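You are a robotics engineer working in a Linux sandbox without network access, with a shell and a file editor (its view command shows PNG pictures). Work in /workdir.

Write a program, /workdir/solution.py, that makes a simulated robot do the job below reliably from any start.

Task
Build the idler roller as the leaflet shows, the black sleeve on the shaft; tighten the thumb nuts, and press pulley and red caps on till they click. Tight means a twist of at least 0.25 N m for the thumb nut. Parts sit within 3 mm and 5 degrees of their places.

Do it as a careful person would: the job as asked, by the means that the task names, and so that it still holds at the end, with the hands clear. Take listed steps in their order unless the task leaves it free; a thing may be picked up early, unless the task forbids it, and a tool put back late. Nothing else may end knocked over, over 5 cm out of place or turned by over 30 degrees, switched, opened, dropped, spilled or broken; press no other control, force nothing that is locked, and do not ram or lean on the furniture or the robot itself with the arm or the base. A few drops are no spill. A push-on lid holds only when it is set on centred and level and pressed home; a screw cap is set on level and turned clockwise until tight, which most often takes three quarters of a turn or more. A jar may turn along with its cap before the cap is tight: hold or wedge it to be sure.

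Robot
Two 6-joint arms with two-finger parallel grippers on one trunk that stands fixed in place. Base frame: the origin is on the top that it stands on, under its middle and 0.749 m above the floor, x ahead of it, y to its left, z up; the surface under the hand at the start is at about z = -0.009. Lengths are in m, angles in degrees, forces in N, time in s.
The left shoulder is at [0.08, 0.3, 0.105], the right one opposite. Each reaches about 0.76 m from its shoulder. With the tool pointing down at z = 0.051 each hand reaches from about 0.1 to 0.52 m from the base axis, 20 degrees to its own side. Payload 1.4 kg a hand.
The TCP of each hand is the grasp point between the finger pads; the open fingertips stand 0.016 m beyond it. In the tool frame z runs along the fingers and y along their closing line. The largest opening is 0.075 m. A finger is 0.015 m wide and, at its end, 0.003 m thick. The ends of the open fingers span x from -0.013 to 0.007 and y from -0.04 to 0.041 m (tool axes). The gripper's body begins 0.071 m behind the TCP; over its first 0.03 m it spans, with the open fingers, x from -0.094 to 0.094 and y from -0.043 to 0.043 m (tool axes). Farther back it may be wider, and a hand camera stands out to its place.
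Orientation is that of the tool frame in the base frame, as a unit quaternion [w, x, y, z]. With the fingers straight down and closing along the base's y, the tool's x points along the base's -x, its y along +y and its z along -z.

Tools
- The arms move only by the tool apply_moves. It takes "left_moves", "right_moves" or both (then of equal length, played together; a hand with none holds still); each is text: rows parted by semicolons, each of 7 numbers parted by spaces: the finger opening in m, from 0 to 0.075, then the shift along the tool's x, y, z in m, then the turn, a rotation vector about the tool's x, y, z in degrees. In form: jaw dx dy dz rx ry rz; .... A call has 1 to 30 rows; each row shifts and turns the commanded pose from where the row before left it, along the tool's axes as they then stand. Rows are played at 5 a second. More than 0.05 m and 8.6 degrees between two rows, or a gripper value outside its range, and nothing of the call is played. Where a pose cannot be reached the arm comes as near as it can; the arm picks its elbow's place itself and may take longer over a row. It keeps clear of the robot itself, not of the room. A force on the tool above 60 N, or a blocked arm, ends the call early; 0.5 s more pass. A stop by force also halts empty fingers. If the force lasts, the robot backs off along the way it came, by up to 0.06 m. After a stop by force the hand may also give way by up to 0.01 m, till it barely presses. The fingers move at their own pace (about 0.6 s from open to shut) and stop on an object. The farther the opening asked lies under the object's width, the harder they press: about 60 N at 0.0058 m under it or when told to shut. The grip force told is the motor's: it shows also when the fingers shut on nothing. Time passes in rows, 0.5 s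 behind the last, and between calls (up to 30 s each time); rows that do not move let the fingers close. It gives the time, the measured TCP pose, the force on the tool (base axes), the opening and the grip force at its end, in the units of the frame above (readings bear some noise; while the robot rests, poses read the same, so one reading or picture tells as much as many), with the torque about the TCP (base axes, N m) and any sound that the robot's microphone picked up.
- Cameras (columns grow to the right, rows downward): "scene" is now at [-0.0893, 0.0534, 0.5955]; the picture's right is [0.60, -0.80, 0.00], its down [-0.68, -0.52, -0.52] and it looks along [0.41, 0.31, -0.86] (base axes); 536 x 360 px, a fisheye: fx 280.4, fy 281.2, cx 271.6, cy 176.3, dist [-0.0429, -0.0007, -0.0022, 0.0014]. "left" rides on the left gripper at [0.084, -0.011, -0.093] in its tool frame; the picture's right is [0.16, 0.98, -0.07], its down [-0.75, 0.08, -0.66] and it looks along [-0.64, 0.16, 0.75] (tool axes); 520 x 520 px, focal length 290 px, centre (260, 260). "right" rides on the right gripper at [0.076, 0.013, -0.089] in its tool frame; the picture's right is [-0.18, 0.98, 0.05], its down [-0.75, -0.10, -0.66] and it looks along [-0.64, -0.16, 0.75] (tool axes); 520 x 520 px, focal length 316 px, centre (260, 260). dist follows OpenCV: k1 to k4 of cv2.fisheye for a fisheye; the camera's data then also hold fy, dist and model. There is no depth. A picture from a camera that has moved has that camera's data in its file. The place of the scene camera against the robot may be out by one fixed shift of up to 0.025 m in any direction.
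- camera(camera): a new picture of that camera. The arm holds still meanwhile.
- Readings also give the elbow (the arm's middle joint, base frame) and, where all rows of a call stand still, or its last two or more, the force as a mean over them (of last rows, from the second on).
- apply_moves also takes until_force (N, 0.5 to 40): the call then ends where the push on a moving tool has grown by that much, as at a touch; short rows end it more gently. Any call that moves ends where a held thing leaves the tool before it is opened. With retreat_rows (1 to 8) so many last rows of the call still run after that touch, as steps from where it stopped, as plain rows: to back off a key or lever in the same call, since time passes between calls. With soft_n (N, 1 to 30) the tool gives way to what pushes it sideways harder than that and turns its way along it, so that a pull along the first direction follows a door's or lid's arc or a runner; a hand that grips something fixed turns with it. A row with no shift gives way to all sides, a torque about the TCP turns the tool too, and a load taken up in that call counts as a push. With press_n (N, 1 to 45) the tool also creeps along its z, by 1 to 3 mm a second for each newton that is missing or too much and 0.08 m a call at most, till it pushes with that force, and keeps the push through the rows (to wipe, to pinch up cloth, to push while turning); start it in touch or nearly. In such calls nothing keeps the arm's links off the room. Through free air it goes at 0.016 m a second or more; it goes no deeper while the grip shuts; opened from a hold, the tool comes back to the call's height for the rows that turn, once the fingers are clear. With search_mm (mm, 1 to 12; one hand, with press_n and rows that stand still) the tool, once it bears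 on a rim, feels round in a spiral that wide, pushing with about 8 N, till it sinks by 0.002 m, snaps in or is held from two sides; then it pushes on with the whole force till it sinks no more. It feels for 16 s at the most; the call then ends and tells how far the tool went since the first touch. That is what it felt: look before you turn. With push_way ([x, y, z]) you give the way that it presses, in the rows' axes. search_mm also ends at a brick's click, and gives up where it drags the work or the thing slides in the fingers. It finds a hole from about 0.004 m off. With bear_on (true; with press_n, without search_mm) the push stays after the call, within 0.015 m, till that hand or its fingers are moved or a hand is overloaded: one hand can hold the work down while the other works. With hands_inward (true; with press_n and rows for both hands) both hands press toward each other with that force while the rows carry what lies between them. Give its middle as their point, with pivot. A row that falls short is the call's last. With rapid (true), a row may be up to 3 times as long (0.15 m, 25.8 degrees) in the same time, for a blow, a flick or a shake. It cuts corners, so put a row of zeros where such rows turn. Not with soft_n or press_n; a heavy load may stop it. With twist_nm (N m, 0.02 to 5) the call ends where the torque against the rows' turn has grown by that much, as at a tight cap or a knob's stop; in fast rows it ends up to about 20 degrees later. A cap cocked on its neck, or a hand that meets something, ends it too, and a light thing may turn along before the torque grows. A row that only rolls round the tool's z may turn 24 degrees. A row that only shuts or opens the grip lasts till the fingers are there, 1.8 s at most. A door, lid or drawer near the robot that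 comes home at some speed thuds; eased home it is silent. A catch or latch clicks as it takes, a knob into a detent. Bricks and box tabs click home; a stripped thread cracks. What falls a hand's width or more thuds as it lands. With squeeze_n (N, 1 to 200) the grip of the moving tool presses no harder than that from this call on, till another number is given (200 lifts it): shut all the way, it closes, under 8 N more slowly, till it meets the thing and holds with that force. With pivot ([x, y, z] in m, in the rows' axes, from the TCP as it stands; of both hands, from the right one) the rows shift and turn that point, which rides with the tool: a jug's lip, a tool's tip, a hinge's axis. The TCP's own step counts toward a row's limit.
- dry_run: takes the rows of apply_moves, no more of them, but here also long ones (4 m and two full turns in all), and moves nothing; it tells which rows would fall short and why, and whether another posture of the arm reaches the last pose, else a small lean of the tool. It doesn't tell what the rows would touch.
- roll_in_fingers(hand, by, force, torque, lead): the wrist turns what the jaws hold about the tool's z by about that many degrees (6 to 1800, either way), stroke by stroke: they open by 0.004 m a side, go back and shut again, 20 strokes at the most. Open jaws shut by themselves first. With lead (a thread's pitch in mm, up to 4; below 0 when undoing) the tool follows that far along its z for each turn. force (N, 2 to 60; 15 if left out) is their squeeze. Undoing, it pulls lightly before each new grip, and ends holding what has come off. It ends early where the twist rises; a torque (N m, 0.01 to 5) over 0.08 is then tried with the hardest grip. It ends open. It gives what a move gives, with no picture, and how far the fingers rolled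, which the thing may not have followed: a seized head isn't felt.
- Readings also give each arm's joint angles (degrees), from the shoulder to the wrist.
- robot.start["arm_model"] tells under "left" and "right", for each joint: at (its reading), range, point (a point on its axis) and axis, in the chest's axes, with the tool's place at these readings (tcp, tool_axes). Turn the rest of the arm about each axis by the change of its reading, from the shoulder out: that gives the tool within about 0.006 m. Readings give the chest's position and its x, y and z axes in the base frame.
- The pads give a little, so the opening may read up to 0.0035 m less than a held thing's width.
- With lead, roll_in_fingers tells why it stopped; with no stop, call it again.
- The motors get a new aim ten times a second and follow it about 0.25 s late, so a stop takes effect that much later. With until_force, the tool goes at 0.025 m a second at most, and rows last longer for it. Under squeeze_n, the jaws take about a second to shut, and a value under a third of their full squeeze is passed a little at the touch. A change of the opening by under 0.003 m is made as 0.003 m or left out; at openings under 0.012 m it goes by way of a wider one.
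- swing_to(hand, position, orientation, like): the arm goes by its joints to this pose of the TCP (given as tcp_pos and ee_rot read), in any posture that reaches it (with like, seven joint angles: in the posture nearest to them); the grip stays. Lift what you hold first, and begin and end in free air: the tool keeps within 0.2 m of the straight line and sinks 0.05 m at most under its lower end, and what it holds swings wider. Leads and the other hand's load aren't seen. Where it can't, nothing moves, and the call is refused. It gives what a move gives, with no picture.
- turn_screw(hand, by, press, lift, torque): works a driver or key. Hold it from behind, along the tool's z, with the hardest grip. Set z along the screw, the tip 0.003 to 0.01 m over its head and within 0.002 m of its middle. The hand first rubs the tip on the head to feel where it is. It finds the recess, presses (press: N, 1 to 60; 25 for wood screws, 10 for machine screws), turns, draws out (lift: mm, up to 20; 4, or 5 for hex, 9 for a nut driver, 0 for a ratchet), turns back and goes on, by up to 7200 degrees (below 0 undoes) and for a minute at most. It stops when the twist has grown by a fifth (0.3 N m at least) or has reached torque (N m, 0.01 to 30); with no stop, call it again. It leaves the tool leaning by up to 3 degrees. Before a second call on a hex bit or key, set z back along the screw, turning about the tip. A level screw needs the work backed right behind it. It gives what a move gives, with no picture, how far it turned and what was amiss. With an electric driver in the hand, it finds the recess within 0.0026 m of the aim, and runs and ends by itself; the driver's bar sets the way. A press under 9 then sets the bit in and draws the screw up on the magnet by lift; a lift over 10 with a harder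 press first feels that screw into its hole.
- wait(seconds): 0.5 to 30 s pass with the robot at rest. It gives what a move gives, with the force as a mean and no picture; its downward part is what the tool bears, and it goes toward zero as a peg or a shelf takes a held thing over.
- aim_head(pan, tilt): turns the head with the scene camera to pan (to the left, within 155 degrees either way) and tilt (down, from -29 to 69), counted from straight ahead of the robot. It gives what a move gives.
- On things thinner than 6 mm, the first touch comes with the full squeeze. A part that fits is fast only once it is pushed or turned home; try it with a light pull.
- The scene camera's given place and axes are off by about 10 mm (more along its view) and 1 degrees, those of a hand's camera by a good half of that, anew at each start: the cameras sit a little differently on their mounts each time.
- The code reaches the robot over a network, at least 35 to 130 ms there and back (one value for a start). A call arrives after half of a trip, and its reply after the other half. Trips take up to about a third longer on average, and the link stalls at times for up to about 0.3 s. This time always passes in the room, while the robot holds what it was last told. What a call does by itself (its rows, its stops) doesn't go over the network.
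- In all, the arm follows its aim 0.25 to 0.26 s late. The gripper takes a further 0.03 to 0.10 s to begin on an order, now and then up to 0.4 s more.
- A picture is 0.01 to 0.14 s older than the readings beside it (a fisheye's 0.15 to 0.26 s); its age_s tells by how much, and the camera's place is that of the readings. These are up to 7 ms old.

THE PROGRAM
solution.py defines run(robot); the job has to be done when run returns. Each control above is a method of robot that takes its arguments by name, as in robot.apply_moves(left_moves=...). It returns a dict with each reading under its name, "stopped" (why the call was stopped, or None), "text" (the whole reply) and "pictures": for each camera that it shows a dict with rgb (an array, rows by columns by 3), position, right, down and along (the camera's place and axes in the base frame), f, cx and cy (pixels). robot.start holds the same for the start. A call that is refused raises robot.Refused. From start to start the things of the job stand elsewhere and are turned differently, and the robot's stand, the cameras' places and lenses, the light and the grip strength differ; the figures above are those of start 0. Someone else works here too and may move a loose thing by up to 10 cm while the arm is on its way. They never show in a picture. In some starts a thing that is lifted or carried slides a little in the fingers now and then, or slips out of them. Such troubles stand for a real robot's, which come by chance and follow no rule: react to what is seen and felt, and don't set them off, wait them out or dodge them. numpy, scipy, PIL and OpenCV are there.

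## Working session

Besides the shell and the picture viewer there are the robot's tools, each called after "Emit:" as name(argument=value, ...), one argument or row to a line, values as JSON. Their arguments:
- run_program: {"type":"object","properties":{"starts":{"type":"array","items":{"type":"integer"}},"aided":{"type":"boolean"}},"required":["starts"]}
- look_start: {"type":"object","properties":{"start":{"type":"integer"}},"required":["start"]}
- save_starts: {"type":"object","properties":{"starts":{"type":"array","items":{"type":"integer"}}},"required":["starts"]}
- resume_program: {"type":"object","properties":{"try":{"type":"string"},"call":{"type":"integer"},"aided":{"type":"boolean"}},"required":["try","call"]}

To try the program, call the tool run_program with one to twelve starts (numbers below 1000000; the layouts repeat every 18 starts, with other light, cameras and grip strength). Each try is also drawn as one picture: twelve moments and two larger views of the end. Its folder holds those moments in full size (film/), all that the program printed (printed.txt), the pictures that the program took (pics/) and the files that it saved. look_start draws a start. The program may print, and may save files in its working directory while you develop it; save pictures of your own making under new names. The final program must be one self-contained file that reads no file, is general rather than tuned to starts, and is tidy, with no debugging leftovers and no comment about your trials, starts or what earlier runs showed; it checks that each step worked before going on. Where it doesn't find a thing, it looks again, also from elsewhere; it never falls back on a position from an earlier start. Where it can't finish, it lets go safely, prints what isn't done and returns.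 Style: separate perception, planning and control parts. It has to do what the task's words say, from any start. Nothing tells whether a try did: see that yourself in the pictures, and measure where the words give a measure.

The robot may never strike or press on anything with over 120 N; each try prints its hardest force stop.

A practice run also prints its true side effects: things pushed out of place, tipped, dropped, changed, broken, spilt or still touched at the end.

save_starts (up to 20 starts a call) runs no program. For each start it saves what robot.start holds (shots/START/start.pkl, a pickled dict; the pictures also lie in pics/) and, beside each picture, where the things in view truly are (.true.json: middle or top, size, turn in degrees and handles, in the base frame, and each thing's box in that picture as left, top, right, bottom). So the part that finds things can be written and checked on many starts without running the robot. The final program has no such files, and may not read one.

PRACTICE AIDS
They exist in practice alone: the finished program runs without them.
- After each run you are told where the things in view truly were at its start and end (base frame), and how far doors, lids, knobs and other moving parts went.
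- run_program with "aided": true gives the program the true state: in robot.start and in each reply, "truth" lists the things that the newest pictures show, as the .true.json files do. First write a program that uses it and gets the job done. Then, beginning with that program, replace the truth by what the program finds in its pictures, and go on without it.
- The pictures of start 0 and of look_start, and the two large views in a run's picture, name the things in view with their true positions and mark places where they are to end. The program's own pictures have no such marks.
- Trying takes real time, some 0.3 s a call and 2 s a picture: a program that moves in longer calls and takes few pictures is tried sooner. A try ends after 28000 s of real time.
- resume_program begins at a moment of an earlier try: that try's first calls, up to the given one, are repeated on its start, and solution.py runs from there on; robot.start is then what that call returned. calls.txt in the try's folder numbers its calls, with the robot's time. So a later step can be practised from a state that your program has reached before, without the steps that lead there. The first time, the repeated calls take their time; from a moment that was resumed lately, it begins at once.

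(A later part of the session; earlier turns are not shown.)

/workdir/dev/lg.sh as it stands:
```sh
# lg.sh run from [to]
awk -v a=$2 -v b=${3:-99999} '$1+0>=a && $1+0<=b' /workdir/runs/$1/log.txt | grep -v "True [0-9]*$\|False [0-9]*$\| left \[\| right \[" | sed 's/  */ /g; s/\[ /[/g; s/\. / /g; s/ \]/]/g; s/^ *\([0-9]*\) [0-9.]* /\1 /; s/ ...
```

```bash
cd /workdir && cat src/h_*.py
```

```text
# ======================================================================================
# The job: getting to know the bench
# ======================================================================================

BLUE_TRAY, GREY_TRAY = (SHELL, SHAFT, SLEEVE, PULLEY), (CAP, NUT, RED_CAP)
CRADLES = {SHAFT: 4.0, SLEEVE: 7.2}     # how far above its tray's floor a part lies
SPOTS = np.array([(x, y, 0) for x in range(40, 760, 25) for y in range(-800, 801, 25)], float)


class Bench:
    """The two arms with their cameras, and what they have found."""

    def __init__(self, robot):
        self.robot, self.belief = robot, Belief()
        self.link, self.eyes = Link(robot, self.belief), Eyes(robot, self.belief)
        self.arms, self.bed = self.link.arms, self.belief.bed
        self.planner = Planner(self.belief, self.arms)
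        self.leaflet, self.trays = None, []
        self.last_poses = {}    # kind -> where a part of it was known to be before it got lost
        self.unseen = {}        # kind -> for each of the SPOTS, the chance that a part there was overlooked since

    def nearest_arms(self, point):
        return sorted(self.arms.values(), key=lambda arm: norm(arm_base(arm.side) - point))

    def park(self, arm):
        goal = self.planner.parkings[arm.side]
        if abs(goal - arm.joints).max() > 5:
            arm.renew_aim()
            arm.follow(self.planner.route(arm, goal), rest=0)

    def travel(self, arm, tool, opening=None, alone=True):
        if alone:
            self.park(self.arms[OPPOSITE[arm.side]])
        arm.renew_aim()
        arm.bias = np.zeros(6)
        arm.opening = arm.opening if opening is None else opening
        arm.follow(self.planner.route(arm, self.belief.joints(arm.side, tool)))
        if np.any(abs(arm.aim - arm.joints) > arm.trail(arm.joints, 0) + 1):
            arm.renew_aim()

    def picture_of(self, point, distance, yaw, pitch=15, arms=None):
        """A picture of a point, and the arm that took it: the best placed one, if any can."""
        for arm in arms or self.nearest_arms(point):
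            tool = self.planner.view(arm.side, self.eyes.mounts[arm.side], point, distance, yaw, pitch)
            if tool is not None:
                with contextlib.suppress(NoWay):
                    self.travel(arm, tool, WIDE_OPEN)
                    return self.eyes.picture(arm), arm
        return None, None

    def prepare(self):
        self.belief.things, self.trays = [], []
        for arm in self.arms.values():
            self.calibrate_camera(arm)
            arm.follow(joint_path([arm.joints, np.r_[arm.joints[0], PARKED[1:]]]), rest=0)
        self.find_bed()
        for arm in self.nearest_arms(self.bed.middle):
            self.calibrate_arm(arm)
        for kinds, way in ((GREY_TRAY, 1), (BLUE_TRAY, -1)):
            self.last_poses.update(dict.fromkeys(kinds, self.bed.pose @ pose(X * 300 * way) @ ALONG_X))
            self.survey(kinds)
            self.measure_tray(kinds)
            self.survey(kinds)

    def calibrate_camera(self, arm):
        arm.renew_aim()
        shots = []
        for opening in (WIDE_OPEN, 15, 45):
            arm.set_jaws(opening)
            shots.append((self.eyes.finger_picture(arm), round(arm.width, 1)))
        self.eyes.mounts[arm.side], self.eyes.whites[arm.side], support = fit_mount(arm.side, shots)
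        return support

    def find_bed(self):
        """Finds the bed, and the leaflet that stands behind it, with the head camera."""
        def beds_in(picture):
            return detect(picture, BED, self.belief.table, BED.rests, lambda point: norm(point[:2]) < 620,
                          height_doubt=0.3, leniency=0.67)

        for pan in (0, 35, -35, 15, -15):
            self.robot.aim_head(pan=pan, tilt=55)
            beds = beds_in(head_picture(self.eyes.shot("scene")))
            if beds:
                break
        else:
            raise Trouble("the bed is not to be seen")
        frame = beds[0].pose
        frame = pose((*frame[:2, 3], self.belief.table), rot(Z * (bearing(frame[:, 0]) % 180 - 180)))
        self.belief.put(self.bed, frame, spread((25, 25, 40), 3))
        self.belief.lay(self.bed, frame, 0.05, spread(0, 0.02))
        self.robot.aim_head(pan=float(bearing(apply(frame, Y * 250))), tilt=45)
        _, leaflet = find_leaflet(head_picture(self.eyes.shot("scene")), frame)
        self.leaflet = inv(frame) @ leaflet
        self.furnish()

    def furnish(self):
        """Tells the planner of the leaflet, the wall behind it and the trays, which were measured from the bed."""
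        half, depth, height = LEAFLET_SIZE
        card = Shape([Prism([(-depth - 5, 0), (depth, 0), (0, height + 10)], -half - 5, half + 5, ALONG_X, spacing=50)])
        wall = Shape([Box(-1500, 1500, depth, depth + 200, -100, 1000)])
        origin = shifted(self.bed.pose, Z * -self.belief.table)
        self.planner.furnish([(shape, origin @ place) for shape, place in [(card, self.leaflet), (wall, self.leaflet), *self.trays]])

    def spot_bed(self, picture, arm, leniency):
        """Whether the bed is found in a picture, though it may be well off where it was believed to be."""
        fits = detect(picture, BED, self.belief.table, BED.rests, lambda point: norm(point - self.bed.middle) < 160,
                      height_doubt=20, leniency=FAINT)
        frames = [BED.nearest(refit_bed(picture, fit.pose).pose, self.bed.pose) for fit in fits[:1]]
        return any(self.eyes.follow(picture, arm, self.bed, frame, leniency=leniency) for frame in frames)

    def calibrate_arm(self, arm):
        """Looks at the bed from several sides, which shows how the arm's readings are off."""
        seen = False
        for distance, yaw, pitch in ((300, 0, 30), (250, 50, 15), (200, 0, 5), (250, -50, 15), (230, 0, 40)):
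            picture, _ = self.picture_of(self.bed.middle, distance, yaw, pitch, [arm])
            if picture and seen:
                self.eyes.follow(picture, arm, self.bed, leniency=DOUBTFUL)
            elif picture:
                seen = self.spot_bed(picture, arm, DOUBTFUL)
        if not seen:
            raise Trouble(f"the {arm.side} camera does not find the bed")
        self.furnish()

    def check_bed(self):
        """Makes sure of where the bed stands."""
        for yaw in (0, 40, -40, 80, -80):
            picture, arm = self.picture_of(self.bed.middle, 290, yaw)
            if picture and self.eyes.follow(picture, arm, self.bed):
                return
            self.belief.shake(self.bed, 30, 8)
            if picture and self.spot_bed(picture, arm, LIKELY):
                return
        raise Trouble("the bed is not to be seen")

    def survey(self, kinds):
        """Looks over a tray till all parts of these kinds are found."""
        lookouts = self.lookouts(kinds, np.ones(len(SPOTS)), tidy=True)
        while self.missing(kinds) and (lookout := next(lookouts, None)):
            self.take_stock(*lookout, self.missing(kinds))

    def missing(self, kinds):
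        return [kind for kind in kinds if len(self.belief.all(kind)) < kind.count]

    def lookouts(self, kinds, unseen, tidy=False):
        """Pictures, with the arms that took them, of where parts of these kinds most likely are. Tidy parts lie together."""
        spots = SPOTS + Z * self.belief.table
        near = cdist(spots, spots) < 85
        for shape, frame in self.planner.fixed_solids()[:2]:
            unseen[shape.distance(apply(inv(frame), spots + Z * 5)) < 10] = 0
        for attempt in range(14):
            around = [self.last_poses[kinds[0]][:3, 3]] + [thing.middle for thing in self.belief.loose(kinds) if tidy]
            chance = unseen * (1 + (norm((spots - np.mean(around, 0))[:, :2]) / 220)**2)**-4
            index = np.argmax(near @ chance)
            unseen[near[index]] *= 0.6
            picture, arm = self.picture_of(spots[index], 230, (0, 30, -30)[attempt % 3])
            if picture:
                unseen[picture.frames(spots, 40) & picture.shows(spots + Z * 12, [self.bed.solid]) & (norm(spots - picture.eye) < 280)] *= 0.3
                yield picture, arm

    def search(self, kind):
        """Looks for the parts of a kind that got lost; they may lie anyhow, on the bed too."""
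        lookouts = self.lookouts([kind], self.unseen.setdefault(kind, np.ones(len(SPOTS))))
        inspected = []
        while self.missing([kind]) and (lookout := next(lookouts, None)):
            self.check_stock(*lookout)
            for thing in self.strays(lookout[0], kind)[:3]:
                if self.missing([kind]) and not any(overlap(kind, thing.pose, kind, frame) for frame in inspected):
                    inspected.append(thing.pose)
                    self.inspect(thing)

    def strays(self, picture, kind, where=lambda point: True):
        """What looks like parts of a kind, lying anyhow, and is none of the known things; the likeliest first."""
        def within_sight(point):
            return where(point) and norm(point - picture.eye) < 340 and norm(ARM_FEET[:, :2] - point[:2]).min() > 60

        def on_bed(point):
            return within_sight(point) and BED.shape.distance(apply(inv(self.bed.pose), [point]))[0] < 35

        levels = ((TRAY_FLOOR, within_sight), (AXIS_Z + 4, on_bed))
        blockers = self.planner.fixed_solids()[:1] + [thing.solid for thing in self.belief.things if picture.frames(thing.middle, -100)]
        fits = [fit for level, there in levels for fit in detect(
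            picture, kind, self.belief.table + level, kind.rests, there, blockers, leniency=FAINT)]
        return [Thing(kind, fit.pose, support=fit.support) for fit in sorted(fits, key=lambda fit: -fit.support)
                if not any(overlap(kind, fit.pose, other.kind, other.pose, 4 if other.kind is kind else -1) for other in self.belief.things)]

    def inspect(self, thing):
        """Looks closely at a find from several sides, and notes it if it is really there."""
        kind, views, guesses = thing.kind, [], [thing.pose]
        for yaw in (0, 50, -50):
            picture, arm = self.picture_of(thing.middle, 165 + kind.shape.radius / 2, yaw)
            if picture:
                views.append((picture, self.eyes.in_front_of(picture, thing)))
                guesses += [stray.pose for stray in self.strays(picture, kind, lambda point: norm(point - thing.middle) < 35)[:2]]
                fit = reconcile(views, kind, guesses)
                thing.pose, thing.support = fit.pose, fit.support
                if not supported(kind, fit, FAINT) and fit.shown > 0.5:
                    return
        if sum(stands_out(picture, kind, fit) for picture, _ in views) > 1 and supported(kind, fit, DOUBTFUL if kind is SLEEVE else FAINT):
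            self.belief.put(thing, self.facing(kind, thing.pose, self.last_poses[kind][:3, 2]), spread(4, 5))
            shift, tilt = gap(thing.pose, self.resting(thing)[0])
            if shift < 8 and tilt < 9:
                self.lay(thing)

    @staticmethod
    def facing(kind, frame, outward):
        """The pulley's faces look alike, but only the one that faced right in the tray can go outward."""
        return kind.reversed(frame) if kind is PULLEY and frame[:3, 2] @ outward < 0 else frame

    def measure_tray(self, kinds):
        def parts():
            if not self.belief.loose(kinds):
                raise Trouble("no parts are to be seen")
            return np.array([thing.middle for thing in self.belief.loose(kinds)])

        pictures = []
        for yaw in (35, -35):
            picture, arm = self.picture_of(parts().mean(0), 300, yaw)
            if picture:
                self.take_stock(picture, arm, kinds)
                pictures.append(picture)
        frame, size = find_tray(pictures, parts(), self.belief.table)
        self.trays.append((tray_shape(*size), inv(self.bed.pose) @ frame))
        self.furnish()

    def take_stock(self, picture, arm, kinds):
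        """Adds the parts of these kinds that the picture shows lying in their tray, the usual way up."""
        self.check_stock(picture, arm)
        floors = {kind: self.belief.table + TRAY_FLOOR + CRADLES.get(kind, 0) for kind in kinds}
        finds = [(fit, kind) for kind in kinds for fit in detect(
            picture, kind, floors[kind], kind.rests[:kind.usual], lambda point: norm(point - picture.eye) < 380, self.planner.fixed_solids()[:1])]
        for fit, kind in sorted(finds, key=lambda find: -find[0].support):
            if kind in CRADLES and picture.colour("blue")[surroundings(picture, kind.shape, fit.pose)].mean() < 0.6:
                continue
            rivals = [other for other in self.belief.things if overlap(kind, fit.pose, other.kind, other.pose, 8)]
            if not rivals and not self.missing([kind]):
                rivals = [min(self.belief.all(kind), key=lambda other: other.support)]
            if all(rival is not self.bed and rival.support < fit.support - 0.12 for rival in rivals):
                self.forget(*rivals)
                frame = self.facing(kind, fit.pose, self.bed.pose[:3, 0])
                if self.missing([kind]):
                    self.note(picture, arm, Thing(kind, frame, support=fit.support), frame, floors[kind])

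    def check_stock(self, picture, arm):
        """Corrects the loose things in the picture, and forgets those that are gone."""
        for thing in self.belief.loose((BED, *PARTS)):
            if picture.frames(thing.middle) and norm(thing.middle - picture.eye) < 380 and not self.review(picture, arm, thing):
                if thing is not self.bed and picture.contour(*thing.solid, self.eyes.in_front_of(picture, thing))[1] > 0.9:
                    self.forget(thing)

    def review(self, picture, arm, thing):
        """Whether a loose thing is seen, though it may lie otherwise than was believed."""
        fit = self.eyes.follow(picture, arm, thing)
        frame = None if thing is self.bed else self.eyes.better_pose(picture, thing, fit)
        if frame is not None:
            self.note(picture, arm, thing, frame)
        return bool(fit) or frame is not None

    def note(self, picture, arm, thing, frame, floor=None):
        self.belief.put(thing, frame)
        self.lay(thing, floor)
        self.eyes.follow(picture, arm, thing, frame)

    def lay(self, thing, floor=None):
        """Tells the belief that the thing lies in one of its rests."""
        self.belief.lay(thing, *self.resting(thing, floor))

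    def resting(self, thing, floor=None):
        """The nearest pose in which the thing can lie at this height or on whatever is under it, and the doubts of its height and tilt."""
        kind, axis = thing.kind, thing.pose[:3, 2]
        height_doubt, tilt_doubt = 0.6, spread(0, 0.3)
        if floor is None:
            under = np.r_[thing.middle[:2], self.belief.table + 3]
            on_bed, *in_trays = [shape.distance(apply(inv(frame), [under]))[0] < 0 for shape, frame in [self.bed.solid, *self.planner.fixed_solids()]]
            cradle = any(in_trays) * CRADLES.get(kind, 0) / 2
            floor = self.belief.table + (PLATE * self.belief.scale if on_bed else any(in_trays) * TRAY_FLOOR + cradle)
            height_doubt += cradle
        if kind is not CAP and abs(axis[2]) < 0.7:
            slant = NUT_SLANT if kind is NUT and axis[2] > 0.19 else 90
            resting = turned(thing.pose, swing(axis, rot(unit(np.cross(Z, axis)) * slant) @ Z))
            tilt_doubt = spread(0, (0.3, 0.3, 0.3 if kind is SHELL and thing.pose[2, 1] > 0.9 else 60), resting)
            if kind is SHELL and thing.pose[2, 1] > 0.9:
                resting = turned(resting, swing(resting[:3, 1], Z))
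        else:
            up = thing.pose[:3, np.argmax(abs(thing.pose[2, :3]))]
            resting = turned(thing.pose, swing(up, Z * np.sign(up[2])))
        return shifted(resting, Z * (floor - apply(resting, kind.shape.points)[:, 2].min())), height_doubt, tilt_doubt

    def forget(self, *things):
        for thing in things:
            self.belief.things.remove(thing)
            if thing.support:
                self.last_poses[thing.kind] = thing.pose
                self.unseen.pop(thing.kind, None)
```

```bash
cd /workdir && cat src/i_*.py; cat dev/off.py dev/harness.py dev/opts.py build.py
```

```text
# ======================================================================================
# The job: taking things, putting them down and pushing them
# ======================================================================================

FINGERTIPS = np.array([1, 0, TIP])
# By what shift and tilt a part may be seen off its place, before the later steps bring it home.
PLAY = {SHELL: (2.2, 5), SHAFT: (6, 7), SLEEVE: (3.5, 3), PULLEY: (9, 8), CAP: (2.2, 5), NUT: (6.5, 10), RED_CAP: (3, 12)}


def spiral(way, count=18):
    """Offsets that circle a way ever wider."""
    across = unit(np.cross(way, X if abs(way[2]) > 0.5 else Z))
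    return [rot(way * 62 * k) @ across * (0.8 + 0.11 * k) for k in range(count)]


class Hands(Bench):
    """Takes things and brings them to a place on the bed, watching with the hand camera all the way."""

    def __init__(self, robot):
        super().__init__(robot)
        self.origins = {}   # kind -> the pose in which the last part of it lay

    def look(self, arm, *things):
        """Takes a picture; returns which of the things, held or not, are missed in it."""
        def seen(thing):
            if thing in arm.held:
                return self.eyes.follow_held(picture, arm, thing)
            return self.eyes.follow(picture, arm, thing, leniency=DIM if thing.kind is NUT else LIKELY)

        picture = self.eyes.picture(arm)
        return [thing for thing in things if not seen(thing)]

    def see(self, arm, *things):
        """Takes a picture that has to show these things; looks a little farther for those that it misses."""
        missed = self.look(arm, *things)
        for thing in missed:
            self.belief.shake(thing, 6, 4 if thing is self.bed else 12)
        for thing in missed and self.look(arm, *missed):
            if thing is not self.bed and thing not in arm.held:
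                self.forget(thing)
            raise Trouble(f"the {thing.kind.name} is not where it was")

    def measure(self, arm, thing, shift, tilt, picture=None, leniency=LIKELY):
        """Whether a built-in thing is seen; if so its place, doubtful by this much in its own axes, is corrected."""
        place, picture = thing.place, picture or self.eyes.picture(arm)
        self.belief.shake(self.bed, 1, 0.5)
        if not self.eyes.follow(picture, arm, self.bed):
            return False
        self.belief.tie(thing, place, spread(shift, tilt, thing.pose))
        slides = int(np.broadcast_to(shift, 3)[2] * 1.5)
        starts = [thing.pose @ pose(Z * 1.5 * k) for k in range(-slides, slides + 1)]
        seen = self.eyes.follow(picture, arm, thing, *starts, leniency=leniency)
        self.belief.mount(thing, inv(self.bed.pose) @ thing.pose if seen else place)
        return bool(seen)

    def confirm(self, arm, thing, place, leniency=LIKELY):
        """Checks that a thing which was let go sits at its place; if not, it counts as loose again."""
        seen, (most_shift, most_tilt) = None, PLAY[thing.kind]
        if thing.kind is SHELL and place[2, 1] < 0:
            most_tilt *= 3      # the upper shell will roll it straight
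        for yaw in (None, 30, -30):
            picture = None
            if yaw:
                picture, arm = self.picture_of(thing.middle, 190, yaw)
            self.belief.mount(thing, place)
            if arm and self.measure(arm, thing, 2, 6, picture, leniency):
                seen, (shift, tilt) = thing.place, gap(thing.place, place)
                if shift < most_shift and tilt < most_tilt:
                    return self.belief.mount(thing, place)
        self.belief.tie(thing, place if seen is None else seen, spread(1.5, 5))
        if seen is None:
            self.forget(thing)
        raise Trouble(f"the {thing.kind.name} does not sit at its place")

    def grip(self, arm, thing, grasp, width):
        """Shuts the fingers; returns the thing's pose in the tool frame."""
        arm.set_jaws(0, squeeze_n=200)
        arm.load = thing.kind.weight
        if not -4.5 < arm.width - width < 2:
            self.forget(*{thing} & {*self.belief.loose()})
            raise Trouble(f"the fingers missed the {thing.kind.name}")
        return pose((inv(arm.tool) @ thing.pose @ grasp)[:3, 3] * [1, 0, 1]) @ inv(grasp)

    def take(self, arm, thing, grasp, width):
        """Picks the thing up with the tool at this pose in its frame, unless it lies otherwise than it seemed."""
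        def above(height):
            return shifted(thing.pose @ grasp, Z * height)

        heights = apply(thing.pose, thing.kind.shape.points)[:, 2] - apply(above(0), FINGERTIPS)[2]
        clear, last_bit = heights.max() + 5, 2.0 * (heights.min() > -1)
        self.travel(arm, above(LOOK_HEIGHT), min(WIDE_OPEN, width + 30))
        self.belief.shake(thing, 2, 3)
        planned = thing.pose
        self.review(self.eyes.picture(arm), arm, thing)
        if max(gap(thing.pose, planned)) > 15:
            return False
        self.see(arm, thing)
        arm.opening = width + GAP_TO_TAKE
        arm.glide(above(clear))
        self.see(arm, thing)
        arm.settle(above(clear), (3, 2, 4, 3, 3, 3))
        arm.glide(above(last_bit))
        self.see(arm, thing)
        for height in (last_bit, last_bit + 2, last_bit + 4):
            if height > last_bit:
                self.link.relax(arm)
                arm.sink(-3)
            goal = arm.raised(above(0), height)
            if arm.settle(goal, (1.3, 1.5, 1.3, 2, 2, 2), tries=3):
                break
        if gap(arm.tool, goal)[0] > 4:
            raise Trouble(f"the fingers do not get round the {thing.kind.name}")
        if height:
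            arm.sink(arm.tool[2, 3] - above(-last_bit)[2, 3])
        arm.held[thing] = Fit(self.grip(arm, thing, grasp, width), spread((1, 0.4, 0.8), (1.5, 2, 1.5)))
        if not self.draw_off(arm, thing):
            self.origins[thing.kind] = thing.pose
        self.lift(arm, 25)
        self.see(arm, thing)
        return True

    def draw_off(self, arm, thing):
        """Whether a held part sat on the shaft's end; if so, it is drawn off."""
        x, y, z = apply(inv(self.bed.pose), thing.middle) / self.belief.scale
        threaded = thing.kind in (SLEEVE, PULLEY) and x > 20 and abs(y) < 6 and z > AXIS_Z - 5
        if threaded:
            outward = thing.pose[:3, 2] * np.sign(thing.pose[:3, 2] @ self.bed.pose[:3, 0])
            arm.glide(shifted(arm.tool, outward * (SHAFT_HALF + 15 + thing.kind.shape.high[2] - x)), 4)
        return threaded

    def lift(self, arm, height):
        """Raises the hand straight up, or by the shoulder where that is out of reach. If it is held back, it lets go."""
        start, goal = arm.tool, shifted(arm.tool, Z * height)
        if joint_margin(self.belief.rough_joints(arm.side, goal)) > 0:
            arm.glide(goal)
        else:
            arm.sink(-height)
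        if goal[2, 3] - arm.tool[2, 3] > 11:
            arm.glide(start)
            if arm.opening < arm.width - 3:
                self.release(arm)
            else:
                arm.set_jaws(arm.width - 4)
            raise Trouble(f"the {arm.side} hand is caught")

    def bring(self, arm, thing, errand):
        """Carries a held thing to an errand's first station; returns the turn of it that suits the hand best."""
        grasp = inv(arm.held[thing].pose)
        _, spin = self.planner.reach(arm.side, thing, errand, grasp, arm.width, GAP_TO_LEAVE, reserve=0)
        if spin is None:
            raise Trouble(f"the {thing.kind.name} sits badly in the fingers")
        self.travel(arm, errand.stations[0] @ spin @ grasp)
        return spin

    def fetch(self, kind, places, sides=tuple(SIDES), wish=Errand.wish):
        """Gets a part into a hand that can hold it at all these places on the bed, and to the first of them.

        Returns the arm, the thing and the places, turned as the hand has the thing.
        """
        stopover_cost = STOPOVER_COST
        for _ in range(MOST_STOPOVERS + 4):
            if kind not in self.unseen or not self.belief.loose([kind]):
                self.search(kind)
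            things = self.belief.loose([kind])
            if not things:
                raise Trouble(f"no {kind.name} is to be seen")
            errand = Errand([self.bed.pose @ place for place in places], sides, wish)
            in_the_way = [thing for thing in things if gap(thing.pose, errand.stations[-1])[0] < 30]
            leg = self.planner.first_leg(in_the_way or things, errand, stopover_cost)
            if not leg:
                self.forget(*things)
                raise Trouble(f"no hand can bring a {kind.name} to its place")
            arm = self.arms[leg.side]
            if not self.take(arm, leg.thing, leg.grasp, leg.width):
                continue
            if not leg.stopover:
                return arm, leg.thing, places @ self.bring(arm, leg.thing, errand)
            self.set_down(arm, leg.thing, leg.stopover.stations[-1] @ self.bring(arm, leg.thing, leg.stopover), room=14)
            stopover_cost *= 3
        raise Trouble(f"the {kind.name} does not come to lie as needed")

    def set_down(self, arm, thing, frame, room):
        """Lays a held thing down from a little above this pose. The fingers open in two stages, so that it does not roll."""
        self.look(arm, thing)
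        arm.glide(shifted(frame, Z * 4) @ inv(arm.held[thing].pose))
        arm.settle(shifted(frame, Z * 3), (2, 2, 2, 3, 3, 3), arm.held[thing].pose, tries=3)
        arm.sink((arm.tool @ arm.held[thing].pose)[2, 3] - frame[2, 3] + 3)
        self.release(arm, 4)
        self.release(arm, room)
        self.lay(thing)
        if abs(arm.tool[2, 1]) > 0.4:
            arm.glide(arm.tool @ pose(Z * -15))
        self.lift(arm, LOOK_HEIGHT)
        with contextlib.suppress(Trouble):
            self.see(arm, thing)

    def release(self, arm, gap_wanted=GAP_TO_LEAVE):
        """Opens the fingers, though not so far that they wedge themselves between other things."""
        with contextlib.suppress(Trouble):
            self.link.relax(arm)
        for thing, grip in arm.held.items():
            self.belief.put(thing, arm.tool @ grip.pose)
            self.belief.constrain({**self.belief.hand_slopes(arm.side, arm.joints, thing.pose), thing: np.eye(6)},
                                  np.zeros(6), spread(2, 4))
        arm.held, gripped = {}, arm.width
        for _ in range(2):
            arm.set_jaws(gripped + gap_wanted + 1)
            if arm.width > arm.opening - 2:
                return
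        arm.set_jaws(max(arm.width - 3, gripped + 3))

    def place_of(self, arm, carried):
        """Where on the bed a pose that the hand carries is."""
        return inv(self.bed.pose) @ arm.tool @ carried

    def align(self, arm, thing, place, tolerances, at=np.eye(4)):
        """Brings the held thing to a place on the bed, as closely as the camera confirms.

        The tolerances hold at a pose in the held thing's frame.
        """
        for leeway in (1.2, 1.2, 1.2, 1.4, 1.6, 2, 2.5, 3, 4, 6):
            self.see(arm, self.bed, thing)
            goal, carried = self.bed.pose @ place @ at, arm.held[thing].pose @ at
            if norm(arm.misfit(goal, tolerances, carried)[0]) < leeway:
                return
            if not arm.settle(goal, tolerances, carried, tries=6) and leeway in (1.4, 2.5):
                arm.friction, arm.bias = np.zeros((2, 6))
                arm.renew_aim()
        raise Trouble(f"the {thing.kind.name} cannot be lined up")

    def hover(self, arm, thing, place, height, tolerances):
        """Lines the held thing up at the pose from which it sinks by this height to a place."""
        self.belief.shake(self.bed, 1, 0.5)
        self.see(arm, self.bed, thing)
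        above = inv(self.bed.pose) @ arm.raised(self.bed.pose @ place, height)
        arm.glide(self.bed.pose @ shifted(above, Z * 2) @ inv(arm.held[thing].pose))
        self.align(arm, thing, above, tolerances)

    def lower(self, arm, carried, place, enough, offsets):
        """Whether a carried pose gets down to within enough of a place; where it lands short, it feels for the way in."""
        def offset():
            return (self.place_of(arm, carried) - place)[:3, 3]

        arm.sink(offset()[2] + 2.5)
        return self.link.wriggle([Push(arm, carried, -Z)], 4, offsets, lambda: offset()[2] < enough) and norm(offset()[:2]) < 7

    def touch(self, arm, thing, point, way, force, opening, doubt, short=2, others=(), final=None):
        """Puts the fingertips a little short of a point of a built-in thing; returns their pose in the tool frame.

        The hand stands so that it can push the thing to a final place, with the other arm as it is or at others.
        """
        place, others = thing.place, [self.arms[OPPOSITE[arm.side]].joints, *others]
        self.belief.mount(thing, place if final is None else final)
        face, run_up = pose(apply(thing.pose, point), self.bed.pose[:3, :3]), gap(place, thing.place)[0]
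        tool = self.planner.pushing(arm.side, face[:3, 3], way, force, opening, others, run_up)
        tips, face = None if tool is None else inv(tool) @ shifted(face, -way * GAP_TO_PUSH), inv(thing.pose) @ face
        self.belief.mount(thing, place)
        if tips is None:
            raise Trouble(f"the {arm.side} hand cannot get at the {thing.kind.name}")
        self.travel(arm, shifted(thing.pose @ face, Z * 5 - way * 24) @ inv(tips), opening, alone=False)
        for distance in (short + 10, short + 2):
            self.measure(arm, thing, doubt, 0.05)
            arm.glide(shifted(thing.pose @ face, -way * distance) @ inv(tips))
        if not self.measure(arm, thing, np.minimum(doubt, 2), 0.05):
            raise Trouble(f"the {thing.kind.name} is not seen at its place")
        arm.settle(shifted(thing.pose @ face, -way * short), (1.3, 1.2, 1.2, 2, 2, 2), tips, tries=6)
        if gap(arm.tool @ tips, shifted(thing.pose @ face, -way * short))[0] > 5:
            raise Trouble(f"something is in the {arm.side} hand's way")
        return tips

    def free_hands(self):
        """Gets both hands clear of the work; what one still holds goes back to where it was taken."""
        for arm in self.arms.values():
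            for thing, grip in arm.held.items():
                thing.pose = arm.tool @ grip.pose
            arm.set_jaws(arm.opening)
            if arm.held and arm.width < 3:
                self.forget(arm.held.popitem()[0])
            if not arm.held and arm.width > arm.opening + 3:
                self.release(arm)
            if arm.tool[2, 3] < self.belief.table + 100:
                self.lift(arm, self.belief.table + 110 - arm.tool[2, 3])
        for arm in self.arms.values():
            for thing, grip in list(arm.held.items()):
                try:
                    self.travel(arm, shifted(self.origins[thing.kind], Z * 25) @ inv(grip.pose))
                finally:
                    self.set_down(arm, thing, self.origins[thing.kind], room=6)


# offline: load a checkpoint;  b=loadck(path)
exec(open('/workdir/dev/lib.py').read());use('abcdefghij',globals())
import os;os.chdir('/tmp')
exec(open('/workdir/dev/harness.py').read());DV.robot=None;print=_print
def loadck(p):
    b=_U(open('/workdir/runs/'+p,'rb')).load();b.belief.resize();b.planner.goals=[];b.planner.mishaps=[];b.furnish();return b
def at_call(b,run,call):
    """puts things and arms as they were in the picture nearest to the call"""
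    R=[r for r in load(run,'pics.pkl') if 'side' in r];r=min(R,key=lambda r:abs(r['call']-call))
    K={k.name:k for k in (BED,*PARTS)};b.belief.things=[b.bed]+[Thing(K[n],p) for n,p in r['things'] if n!='bed']
    for s,a in b.arms.items():
        a.slack=np.zeros(6);a.motors=a.aim=r['joints'] if s==r['side'] else b.planner.parking(s)
    return r
import glob
def ck(run,i):
    f=sorted(glob.glob('/workdir/runs/%s/ck*'%run));return loadck(f[min(i,len(f)-1)][14:])
def desc(l): return l and (l.side[0],[i for i,g in enumerate(l.thing.kind.grasps) if np.allclose(g,l.grasp)][0],l.stopover and l.stopover.stations[-1][:3,3].round().tolist())
# ---- development harness ----
import pickle,time,traceback,base64,zlib,os
np.set_printoptions(precision=2,suppress=True,linewidth=200)
NAMES={'bearing shell':SHELL,'idler shaft':SHAFT,'roller sleeve':SLEEVE,'belt pulley':PULLEY,'bearing cap':CAP,'thumb nut':NUT,'nipple cap':RED_CAP,'bearing bed':BED}
class DV: calls=0;clock=0;truth=[];pics=[];f=None;n=0;bench=None;t0=time.process_time();last=None
def log(*a):
    if DV.f is None: DV.f=open('log.txt','w')
    print('%4d %6.1f'%(DV.calls,DV.clock),*[round(float(x),2) if isinstance(x,(float,np.floating)) else x for x in a],file=DV.f,flush=True)
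class Proxy:
    def __init__(s,r): s.r=r;s.start=r.start;s.Refused=r.Refused
    def __getattr__(s,n):
        def f(**k):
            DV.calls+=1
            try: r=getattr(s.r,n)(**k)
            except s.Refused as e: log('REFUSED',n,str(e)[:300]);raise
            DV.clock=r.get('clock',DV.clock)
            if n=='camera': DV.truth=r.get('truth') or [];DV.n+=1
            else: DV.last=r
            x=[l for l in r['text'].split('\n') if l.strip() and 'joints allow' not in l and not l.startswith(('left_','right_','clock','chest','head pan','stops so far'))] if n!='camera' or 'heard' in r['text'] else []
            if x or r.get('stopped'): log('  >>',n,{a:b for a,b in k.items() if 'moves' not in a and a not in('position','orientation')},' | '.join(x)[:600])
            return r
        return f
def truth_of(thing):
    c=[t for t in DV.truth if NAMES.get(t['name']) is thing.kind]
    if c:
        t=min(c,key=lambda t:norm(np.array(t['centre'])*1000-thing.middle))
        if norm(np.array(t['centre'])*1000-thing.middle)<60: return t
def wrap(cls,name,after=None,before=None):
    f=getattr(cls,name)
    def g(*a,**k):
        if before: before(*a,**k)
        r=f(*a,**k)
        if after: after(r,*a,**k)
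        return r
    setattr(cls,name,g)
def rec(picture):
    if not hasattr(picture,'rec'):
        picture.rec=dict(n=DV.n,call=DV.calls,focal=picture.focal,centre=picture.centre+.5,white=picture.white,fits=[],truth=DV.truth,jpg=cv2.imencode('.jpg',picture.rgb,[1,96,cv2.IMWRITE_JPEG_SAMPLING_FACTOR,cv2.IMWRITE_JPEG_SAMPLING_FACTOR_444])[1].tobytes() if picture.size[0]!=520 else None);DV.pics.append(picture.rec)
    return picture.rec
def _pic(p,s,arm): rec(p).update(side=arm.side,camera=p.camera,tool=arm.tool,width=arm.width,joints=arm.joints,scale=s.belief.scale,table=s.belief.table,things=[(t.kind.name,t.pose) for t in s.belief.things])
wrap(Eyes,'picture',_pic)
_refine=refine
def refine(*a,**k):
    DV.fit=_refine(*a,**k);return DV.fit
def _match(r,s,picture,thing,doubt,*a,**k):
    f=r or DV.fit;d=difference(f.pose,thing.pose)
    rec(picture)['fits'].append(dict(kind=thing.kind.name,prior=inv(picture.camera)@thing.pose,pose=inv(picture.camera)@f.pose,camera=picture.camera,doubt=doubt,ok=bool(r),support=f.support))
    log('    p%d'%DV.n,thing.kind.name,'ok' if r else 'NOT SEEN','s%.2f v%.2f'%(f.support,f.shown),d.round(1),'m%.0f'%(d@np.linalg.solve(doubt,d)))
wrap(Eyes,'match',_match)
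def _settle(r,s,goal,tol,carried=np.eye(4),**k): log('   settle',r,DV.calls-DV.c0,(s.misfit(goal,tol,carried)[0]*tol).round(1))
wrap(Arm,'settle',_settle,lambda *a,**k:setattr(DV,'c0',DV.calls))
wrap(Bench,'calibrate_camera',lambda r,s,arm:log('mount',arm.side,r,s.eyes.mounts[arm.side][:3,3],s.eyes.whites[arm.side]))
def state(b):
    B=b.belief;log('scale',B.scale*100,'table',B.table)
    for s in SIDES: log(s,B.values[s,'offsets'],difference(B.values[s,'base'],pose(arm_base(s))),difference(B.values[s,'hand'],np.eye(4)))
    for t in B.things: log('  ',t.kind.name,t.middle.round(1),t.pose[:3,2],t.pose[2,1],t.place is not None)
class _P(pickle.Pickler):
    def persistent_id(s,o):
        if isinstance(o,Proxy): return 'robot'
        if isinstance(o,Kind): return 'k'+o.name
        if isinstance(o,type) and globals().get(o.__name__) is o and o.__name__!='Rotation': return 'c'+o.__name__
        if isinstance(o,Outline): return 'none'
class _U(pickle.Unpickler):
    def persistent_load(s,i): return DV.robot if i=='robot' else None if i=='none' else globals()[i[1:]] if i[0]=='c' else [k for k in NAMES.values() if k.name==i[1:]][0]
def checkpoint(b,name):
    f=b.planner.furniture;b.planner.furniture=[];_P(open('ck%04d.pkl'%DV.calls,'wb')).dump(b);b.planner.furniture=f;log('== CHECKPOINT',name,'cpu',time.process_time()-DV.t0)
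def restore(robot):
    import io
    b=_U(io.BytesIO(zlib.decompress(base64.b64decode(CK)))).load();b.belief.resize();b.planner.goals=[];b.planner.mishaps=[];b.furnish();DV.calls=CK_CALL;return b
def bedrel(t):
    u=[x for x in DV.truth if x['name']=='bearing bed']
    if u: DV.bedt=u[0]
    u=getattr(DV,'bedt',None)
    if u: return (rot(Z*-(u['yaw']%180-180))@(np.array(t['centre'])-[*u['centre'][:2],u['foot_top_z'][0]])*1000).round(1)
def tr(b,thing):
    t=truth_of(thing)
    if t: log('  TRUTH',thing.kind.name,bedrel(t),t['yaw'],t['tilt'],'belief',apply(inv(b.bed.pose),thing.middle).round(1))
def onbed():
    return ' '.join('%s%s/%s'%(t['name'].split()[-1][:3],bedrel(t),t['tilt']) for t in DV.truth if t['name'] in NAMES and t['name']!='bearing bed' and bedrel(t) is not None and abs(bedrel(t)[0])<110 and abs(bedrel(t)[1])<50)
class Stop(Exception): pass
_print=print
def print(*a,**k):
    if 'file' in k: return _print(*a,**k)
    log('PRINT',*a)
    if 'Trouble' in a[0]: log('   at',' < '.join('%s:%d'%(f.name,f.lineno) for f in traceback.extract_tb(__import__('sys').exc_info()[2])[::-1] if f.name!='g'))
_persist=Job.persist
def persist(b,name,step):
    names=[n for n,_ in b.steps()];i=names.index(name) if name in names else 99
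    if i<getattr(b,'dev_done',0): return True
    if i>=globals().get('STOP',999): raise Stop
    log('== STEP',i,name);r=_persist(b,name,step);log('== RESULT',i,r,onbed(),'bed',getattr(DV,'bedt',{}).get('centre'),getattr(DV,'bedt',{}).get('yaw'))
    if i==0: state(b)
    if r and i<99: b.dev_done=i+1;checkpoint(b,name)
    if not r and globals().get('QUIT'): raise Stop
    return r
Job.persist=persist
_run=run;_Job=Job
def run(robot):
    global Job
    DV.robot=robot=Proxy(robot);b=None
    try:
        b=DV.bench=restore(robot) if 'CK' in globals() else Job(robot)
        def once(robot):
            global Job
            Job=_Job;return b
        if 'main' in globals(): main(b)
        Job=once;_run(robot)
    except Stop: pass
    except Exception: log('CRASH',traceback.format_exc()[-1500:]);_print(traceback.format_exc()[-80:])
    log('END cpu',time.process_time()-DV.t0);pickle.dump(DV.pics,open('pics.pkl','wb'));pickle.dump(DV.moves,open('moves.pkl','wb'))
def _n0(s,step,**k): DV.nj=s.joints;DV.na=s.aim-s.motors
def verbose(): wrap(Arm,'nudge',lambda r,s,step,**k:log('      nudge',step.round(2),'got',(s.joints-DV.nj).round(2),'lead',DV.na.round(1),(s.aim-s.motors).round(1)),_n0)
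def forces(): return [np.round(DV.last[s+'_force']) for s in SIDES]
wrap(Planner,'first_leg',lambda r,s,*a:r and log(' LEG' if len(a)<4 else ' LOWLEG',r.thing.kind.name,r.thing.middle.round(),r.side,[i for i,g in enumerate(r.thing.kind.grasps) if np.allclose(g,r.grasp)],r.stopover and r.stopover.stations[-1][:3,3].round()))
wrap(Hands,'grip',lambda r,s,arm,thing,grasp,width:log('  grip',arm.width,width,difference(r,inv(grasp)).round(1)))
wrap(Hands,'align',lambda r,s,arm,thing,*a:tr(s,thing))
wrap(Hands,'measure',lambda r,s,arm,thing,*a,**k:(log('  measure',r,thing.kind.name,thing.place[:3,3].round(1)),tr(s,thing)))
wrap(Hands,'lower',lambda r,s,arm,carried,place,*a:log('  lower',r,difference(s.place_of(arm,carried),place).round(1)))
wrap(Link,'ramp',lambda r,s,aims,**k:log('    ramp',*[(a.side[0],apply(inv(a.belief.bed.pose)@a.tool,FINGERTIPS).round(1).tolist()) for a in aims],*forces()))
wrap(Eyes,'better_pose',lambda r,s,p,t,f:r is not None and log(' BETTER',t.kind.name,f and f.support,difference(r,t.pose).round()))
def _h0(s,p,arm,t): DV.hp=arm.held[t].pose
wrap(Eyes,'follow_held',lambda r,s,p,arm,t:r and max(gap(arm.held[t].pose,DV.hp))>5 and log(' HELD',t.kind.name,r.support,difference(arm.held[t].pose,DV.hp).round()),_h0)
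DV.moves=[]
_call=Link.call
def call(s,name,paths,**k):
    try: _call(s,name,paths,**k)
    finally:
        for a in paths: DV.moves.append(dict(call=DV.calls,name=name,side=a.side,aim=a.aim,motors=a.motors,joints=a.joints,tool=a.tool,bed=a.belief.bed.pose,width=a.width,force=DV.last[a.side+'_force'],moment=a.moment,text=DV.last['text'][:0]+('J' if 'joints allow' in DV.last['text'] else ''),rows=k.get(a.side+'_moves','').count(';')+1))
Link.call=call
def _ra(s):
    DV.ra=s.aim-s.motors
wrap(Arm,'renew_aim',lambda r,s:abs(DV.ra-(s.aim-s.motors)).max()>1 and log(' AIM',s.side,DV.ra.round(1),(s.aim-s.motors).round(1)),_ra)
wrap(Job,'twist',lambda r,s,arm,path,*w:log('  twist',r,len(path),*w,arm.moment,arm.width))
QUIT=1
wrap(Bench,'inspect',lambda r,s,t:log(' INSPECT',t.kind.name,t.middle.round(),t.pose[:3,2],t.support,t in s.belief.things))
wrap(Job,'found_at',lambda r,s,k,p:s.retrying and log(' FOUND_AT',k.name,bool(r)))
wrap(Eyes,'pushed_bed',lambda r,s,p,u:r and log(' PUSHED_BED',u,r.support,difference(r.pose,s.belief.bed.pose).round()))
wrap(Link,'press',lambda r,s,*a:log(' PRESS',r,s.clicked,a[1].gone.round(1)))
import sys,glob,base64,zlib,re
# usage: build.py [dev suffix files | checkpoint.pkl | code ...]
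s=''.join(open(f).read() for f in sorted(glob.glob('/workdir/src/?_*.py')))
for f in sys.argv[1:]:
    if f.endswith('.pkl'): s+='\nCK=%r\nCK_CALL=%d\n'%(base64.b64encode(zlib.compress(open(f,'rb').read())),int(re.findall(r'ck(\d+)',f)[0]))
    else: s+='\n\n'+(open(f).read() if f.endswith('.py') else f+'\n')
s=s.rstrip('\n')+'\n'
compile(s,'solution.py','exec');open('/workdir/solution.py','w').write(s);print(len(s.split('\n')),'lines',len(s),'bytes')
```

```bash
cd /workdir && sed -n 255,312p src/f_planning.py; W=170 sh dev/lg.sh 059_start102 700 745
```

```text
            extra.append(((tilt - pitch) / 15)**2 + ((spin - yaw) / 30)**2 + (ahead > 22) + (share != 1))
        low = np.array(tools)[:, 2, 3] < point[2] + 0.25 * distance
        _, index = self.choose(side, [way_in(tool, Z * -20) for tool in tools], WIDE_OPEN, extra=np.where(low, np.inf, extra))
        return None if index is None else tools[index]

    def pushing(self, side, point, way, force, opening, others, run_up):
        """A hand pose whose fingertips come to stand just before a face at this point, and can push it along a way."""
        corners = np.array([(x, y * (opening / 2 + 1), TIP) for x in (-5, 7) for y in (-1, 1)])
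        tools = []
        for rise, yaw in itertools.product(range(15, 90, 5), range(0, 360, 10)):
            along = heading(bearing(way) + yaw) * np.cos(np.radians(rise)) - Z * np.sin(np.radians(rise))
            if angle(along, way) > (35 if way[2] < -0.5 else 70):
                continue
            for roll in range(0, 360, 180 if opening else 20):
                closing = rot(along * roll) @ unit(np.cross(way, along))
                axes = np.array([np.cross(closing, along), closing, along]).T
                ahead = corners @ axes.T @ way
                foremost = axes @ np.average(corners, 0, np.exp(ahead / 2))
                tools.append(pose(point - foremost - way * (ahead.max() - foremost @ way + GAP_TO_PUSH), axes))
        tools = np.array(tools)
        tools, extra = tools[np.isfinite(self.strain(side, tools))], []
        for tool, joints in zip(tools, self.belief.rough_joints(side, tools)):
            torques = force * way @ self.belief.levers(side, joints, point)
            give = torques / STIFFNESS
            extra.append(4 * np.radians(give) @ torques - 6 * tool[2, 2] if joint_margin(joints + give) > 2 else np.inf)
        ways = [[shifted(tool, Z * 5 - (20 + run_up) * way), shifted(tool, -(8 + run_up) * way), tool] for tool in tools]
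        index = self.choose(side, ways, opening, extra=np.array(extra), others=others, tries=1000)[1] if ways else None
        return None if index is None else tools[index]

    def stroke(self, side, frames, grasp, opening, ignored):
        """The longest row of turns, clockwise, through which a hand can spin a thing at each of these poses."""
        spins = bearing(frames[0][:3, 3] - arm_base(side)) - bearing(-(frames[0] @ grasp)[:3, 0]) + np.arange(112, -113, -TURN_STEP)
        turns = np.array([turn(Z * spin) for spin in spins])
        able = [self.choose(side, [way], opening, ignored, -self.misgivings(side, way[:1]))[0] < 14
                for way in np.array(frames) @ turns[:, None] @ grasp]
        rows = [list(row) for can, row in itertools.groupby(range(len(spins)), lambda index: able[index]) if can]
        return turns[max(rows, key=len, default=[])]

    def parking(self, side):
        """Joint angles at which the arm stands folded, as far out of the other's way as it can freely swing."""
        sweep = [PARKED + [SIDES[side] * yaw, 0, 0, 0, 0, 0] for yaw in range(0, 61, 10)]
        free = np.minimum.accumulate(np.minimum(self.clearance(side, sweep, WIDE_OPEN, others=()), 25))
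        return sweep[np.flatnonzero(free == free[0])[-1]]

    def route(self, arm, goal, margin=20.0):
        """A joint path to the goal angles."""
        start, opening = arm.joints, max(arm.width, arm.opening)
        self.goals.append((arm.side, self.belief.tool(arm.side, goal)))
        at_start, at_goal = self.clearance(arm.side, [start, goal], opening, arm.held)
        if at_goal < -5 or joint_margin(goal) < 0:
            raise NoWay(f"the {arm.side} arm has no room where it should go")

        def shortfall(vias):
            path = joint_path([start, *vias, goal], 0.4)
            gone = np.cumsum(norm(np.diff([forward(arm.side, each)[:3, 3] for each in [start, *path]], axis=0)))
            wanted = np.minimum(np.minimum(at_start - 2 + 0.1 * gone, at_goal - 2 + 0.1 * (gone[-1] - gone)), margin)
            return np.max(wanted - self.clearance(arm.side, path, opening, arm.held))

700 grip 21.8 22.76 [-0.5 0 0.4 0 0 0]
702 twist 0.46 29 True 1 [-0.03 -0.01 0.46] 21.7
706 == RESULT 10 True she[-52.5 0.7 26]/0 she[52.2 0.3 26]/0 she[52.5 -0.7 40]/180 she[-52.8 1.6 40]/180 sha[5.1 0.5 33]/90 sle[1 0.3 32]/90 cap[-52.5 0.7 45]/0 cap[52.5 
706 == CHECKPOINT the far right thumb nut cpu 94.6
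706 == STEP 11 the near right thumb nut
710 thumb nut s0.88 v1.00 [-0.2 -0.9 -2.4 -0 0.3 -0.1] m0
711 thumb nut s0.89 v1.00 [-0.3 -0.1 -2.6 0.1 0.3 0.1] m0
713 thumb nut s0.78 v1.00 [-0.3 0.1 -0.3 -0 0.1 0.4] m1
713 settle True 0 [0.4 -1.2 1.3 0.3 -0.1 -0.2]
715 thumb nut s0.73 v1.00 [0 -0.3 -0.6 -0.1 0.2 0.1] m1
715 settle True 0 [0.2 0.6 0.6 -0.1 0.2 -0]
716 grip 22.0 22.76 [0.1 0 0.4 0 0 0]
718 thumb nut s0.74 v0.78 [-0 0.2 0.1 0.2 0.1 -0] m0
718 thumb nut s0.75 v0.80 [-0.1 0.3 0 0.4 0.1 -0] m0
721 bed s0.80 v0.23 [-0.3 -0.4 0.3 0 -0.1 -0.1] m1
721 thumb nut s0.73 v0.79 [0.1 0.1 0.2 -0.1 -0.2 -0] m1
721 thumb nut s0.72 v0.81 [0.7 -0.8 1 -4 -1.6 -0.1] m1
723 bed s0.75 v0.28 [-0.3 0.7 0.7 0.1 -0 0.1] m6
723 thumb nut s0.74 v0.78 [-0.1 0 0.1 -0.1 0 -0] m0
723 thumb nut s0.66 v0.81 [0.7 -1.3 0.8 -5.6 -2.1 -0.3] m1
725 settle True 2 [-0.1 -0 0.1 -0 0.2 -1.4]
726 bed s0.77 v0.24 [-0.2 0.2 0.3 0 0 -0] m1
726 thumb nut s0.75 v0.78 [0 0 0.1 -0.1 0.1 -0] m0
726 thumb nut s0.70 v0.79 [0.2 -0 0.4 -0.7 0 -0] m0
726 TRUTH thumb nut [52.5 -24.7 69] 118.0 3 belief [52.9 -24.1 68.7]
727 lower True [0.2 0.2 -1.5 -2 0 1.1]
728 twist 0.0 1 False 0 [-0.12 -0.14 -0.52] 21.6
731 PRINT Trouble with the near right thumb nut: something is in the right hand's way.
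731 at turn_down:2910 < screw_on_nut:2870 < persist:2602
737 bed NOT SEEN s0.06 v0.35 [-0.4 -0.5 -0.2 -0 0.1 0] m0
740 bed NOT SEEN s0.09 v0.34 [-40.9 6.2 -0.3 -0.1 0.1 -0.5] m2
743 bed NOT SEEN s0.16 v0.46 [-32.9 7.8 -0.2 -0 0 -0.6] m1
```

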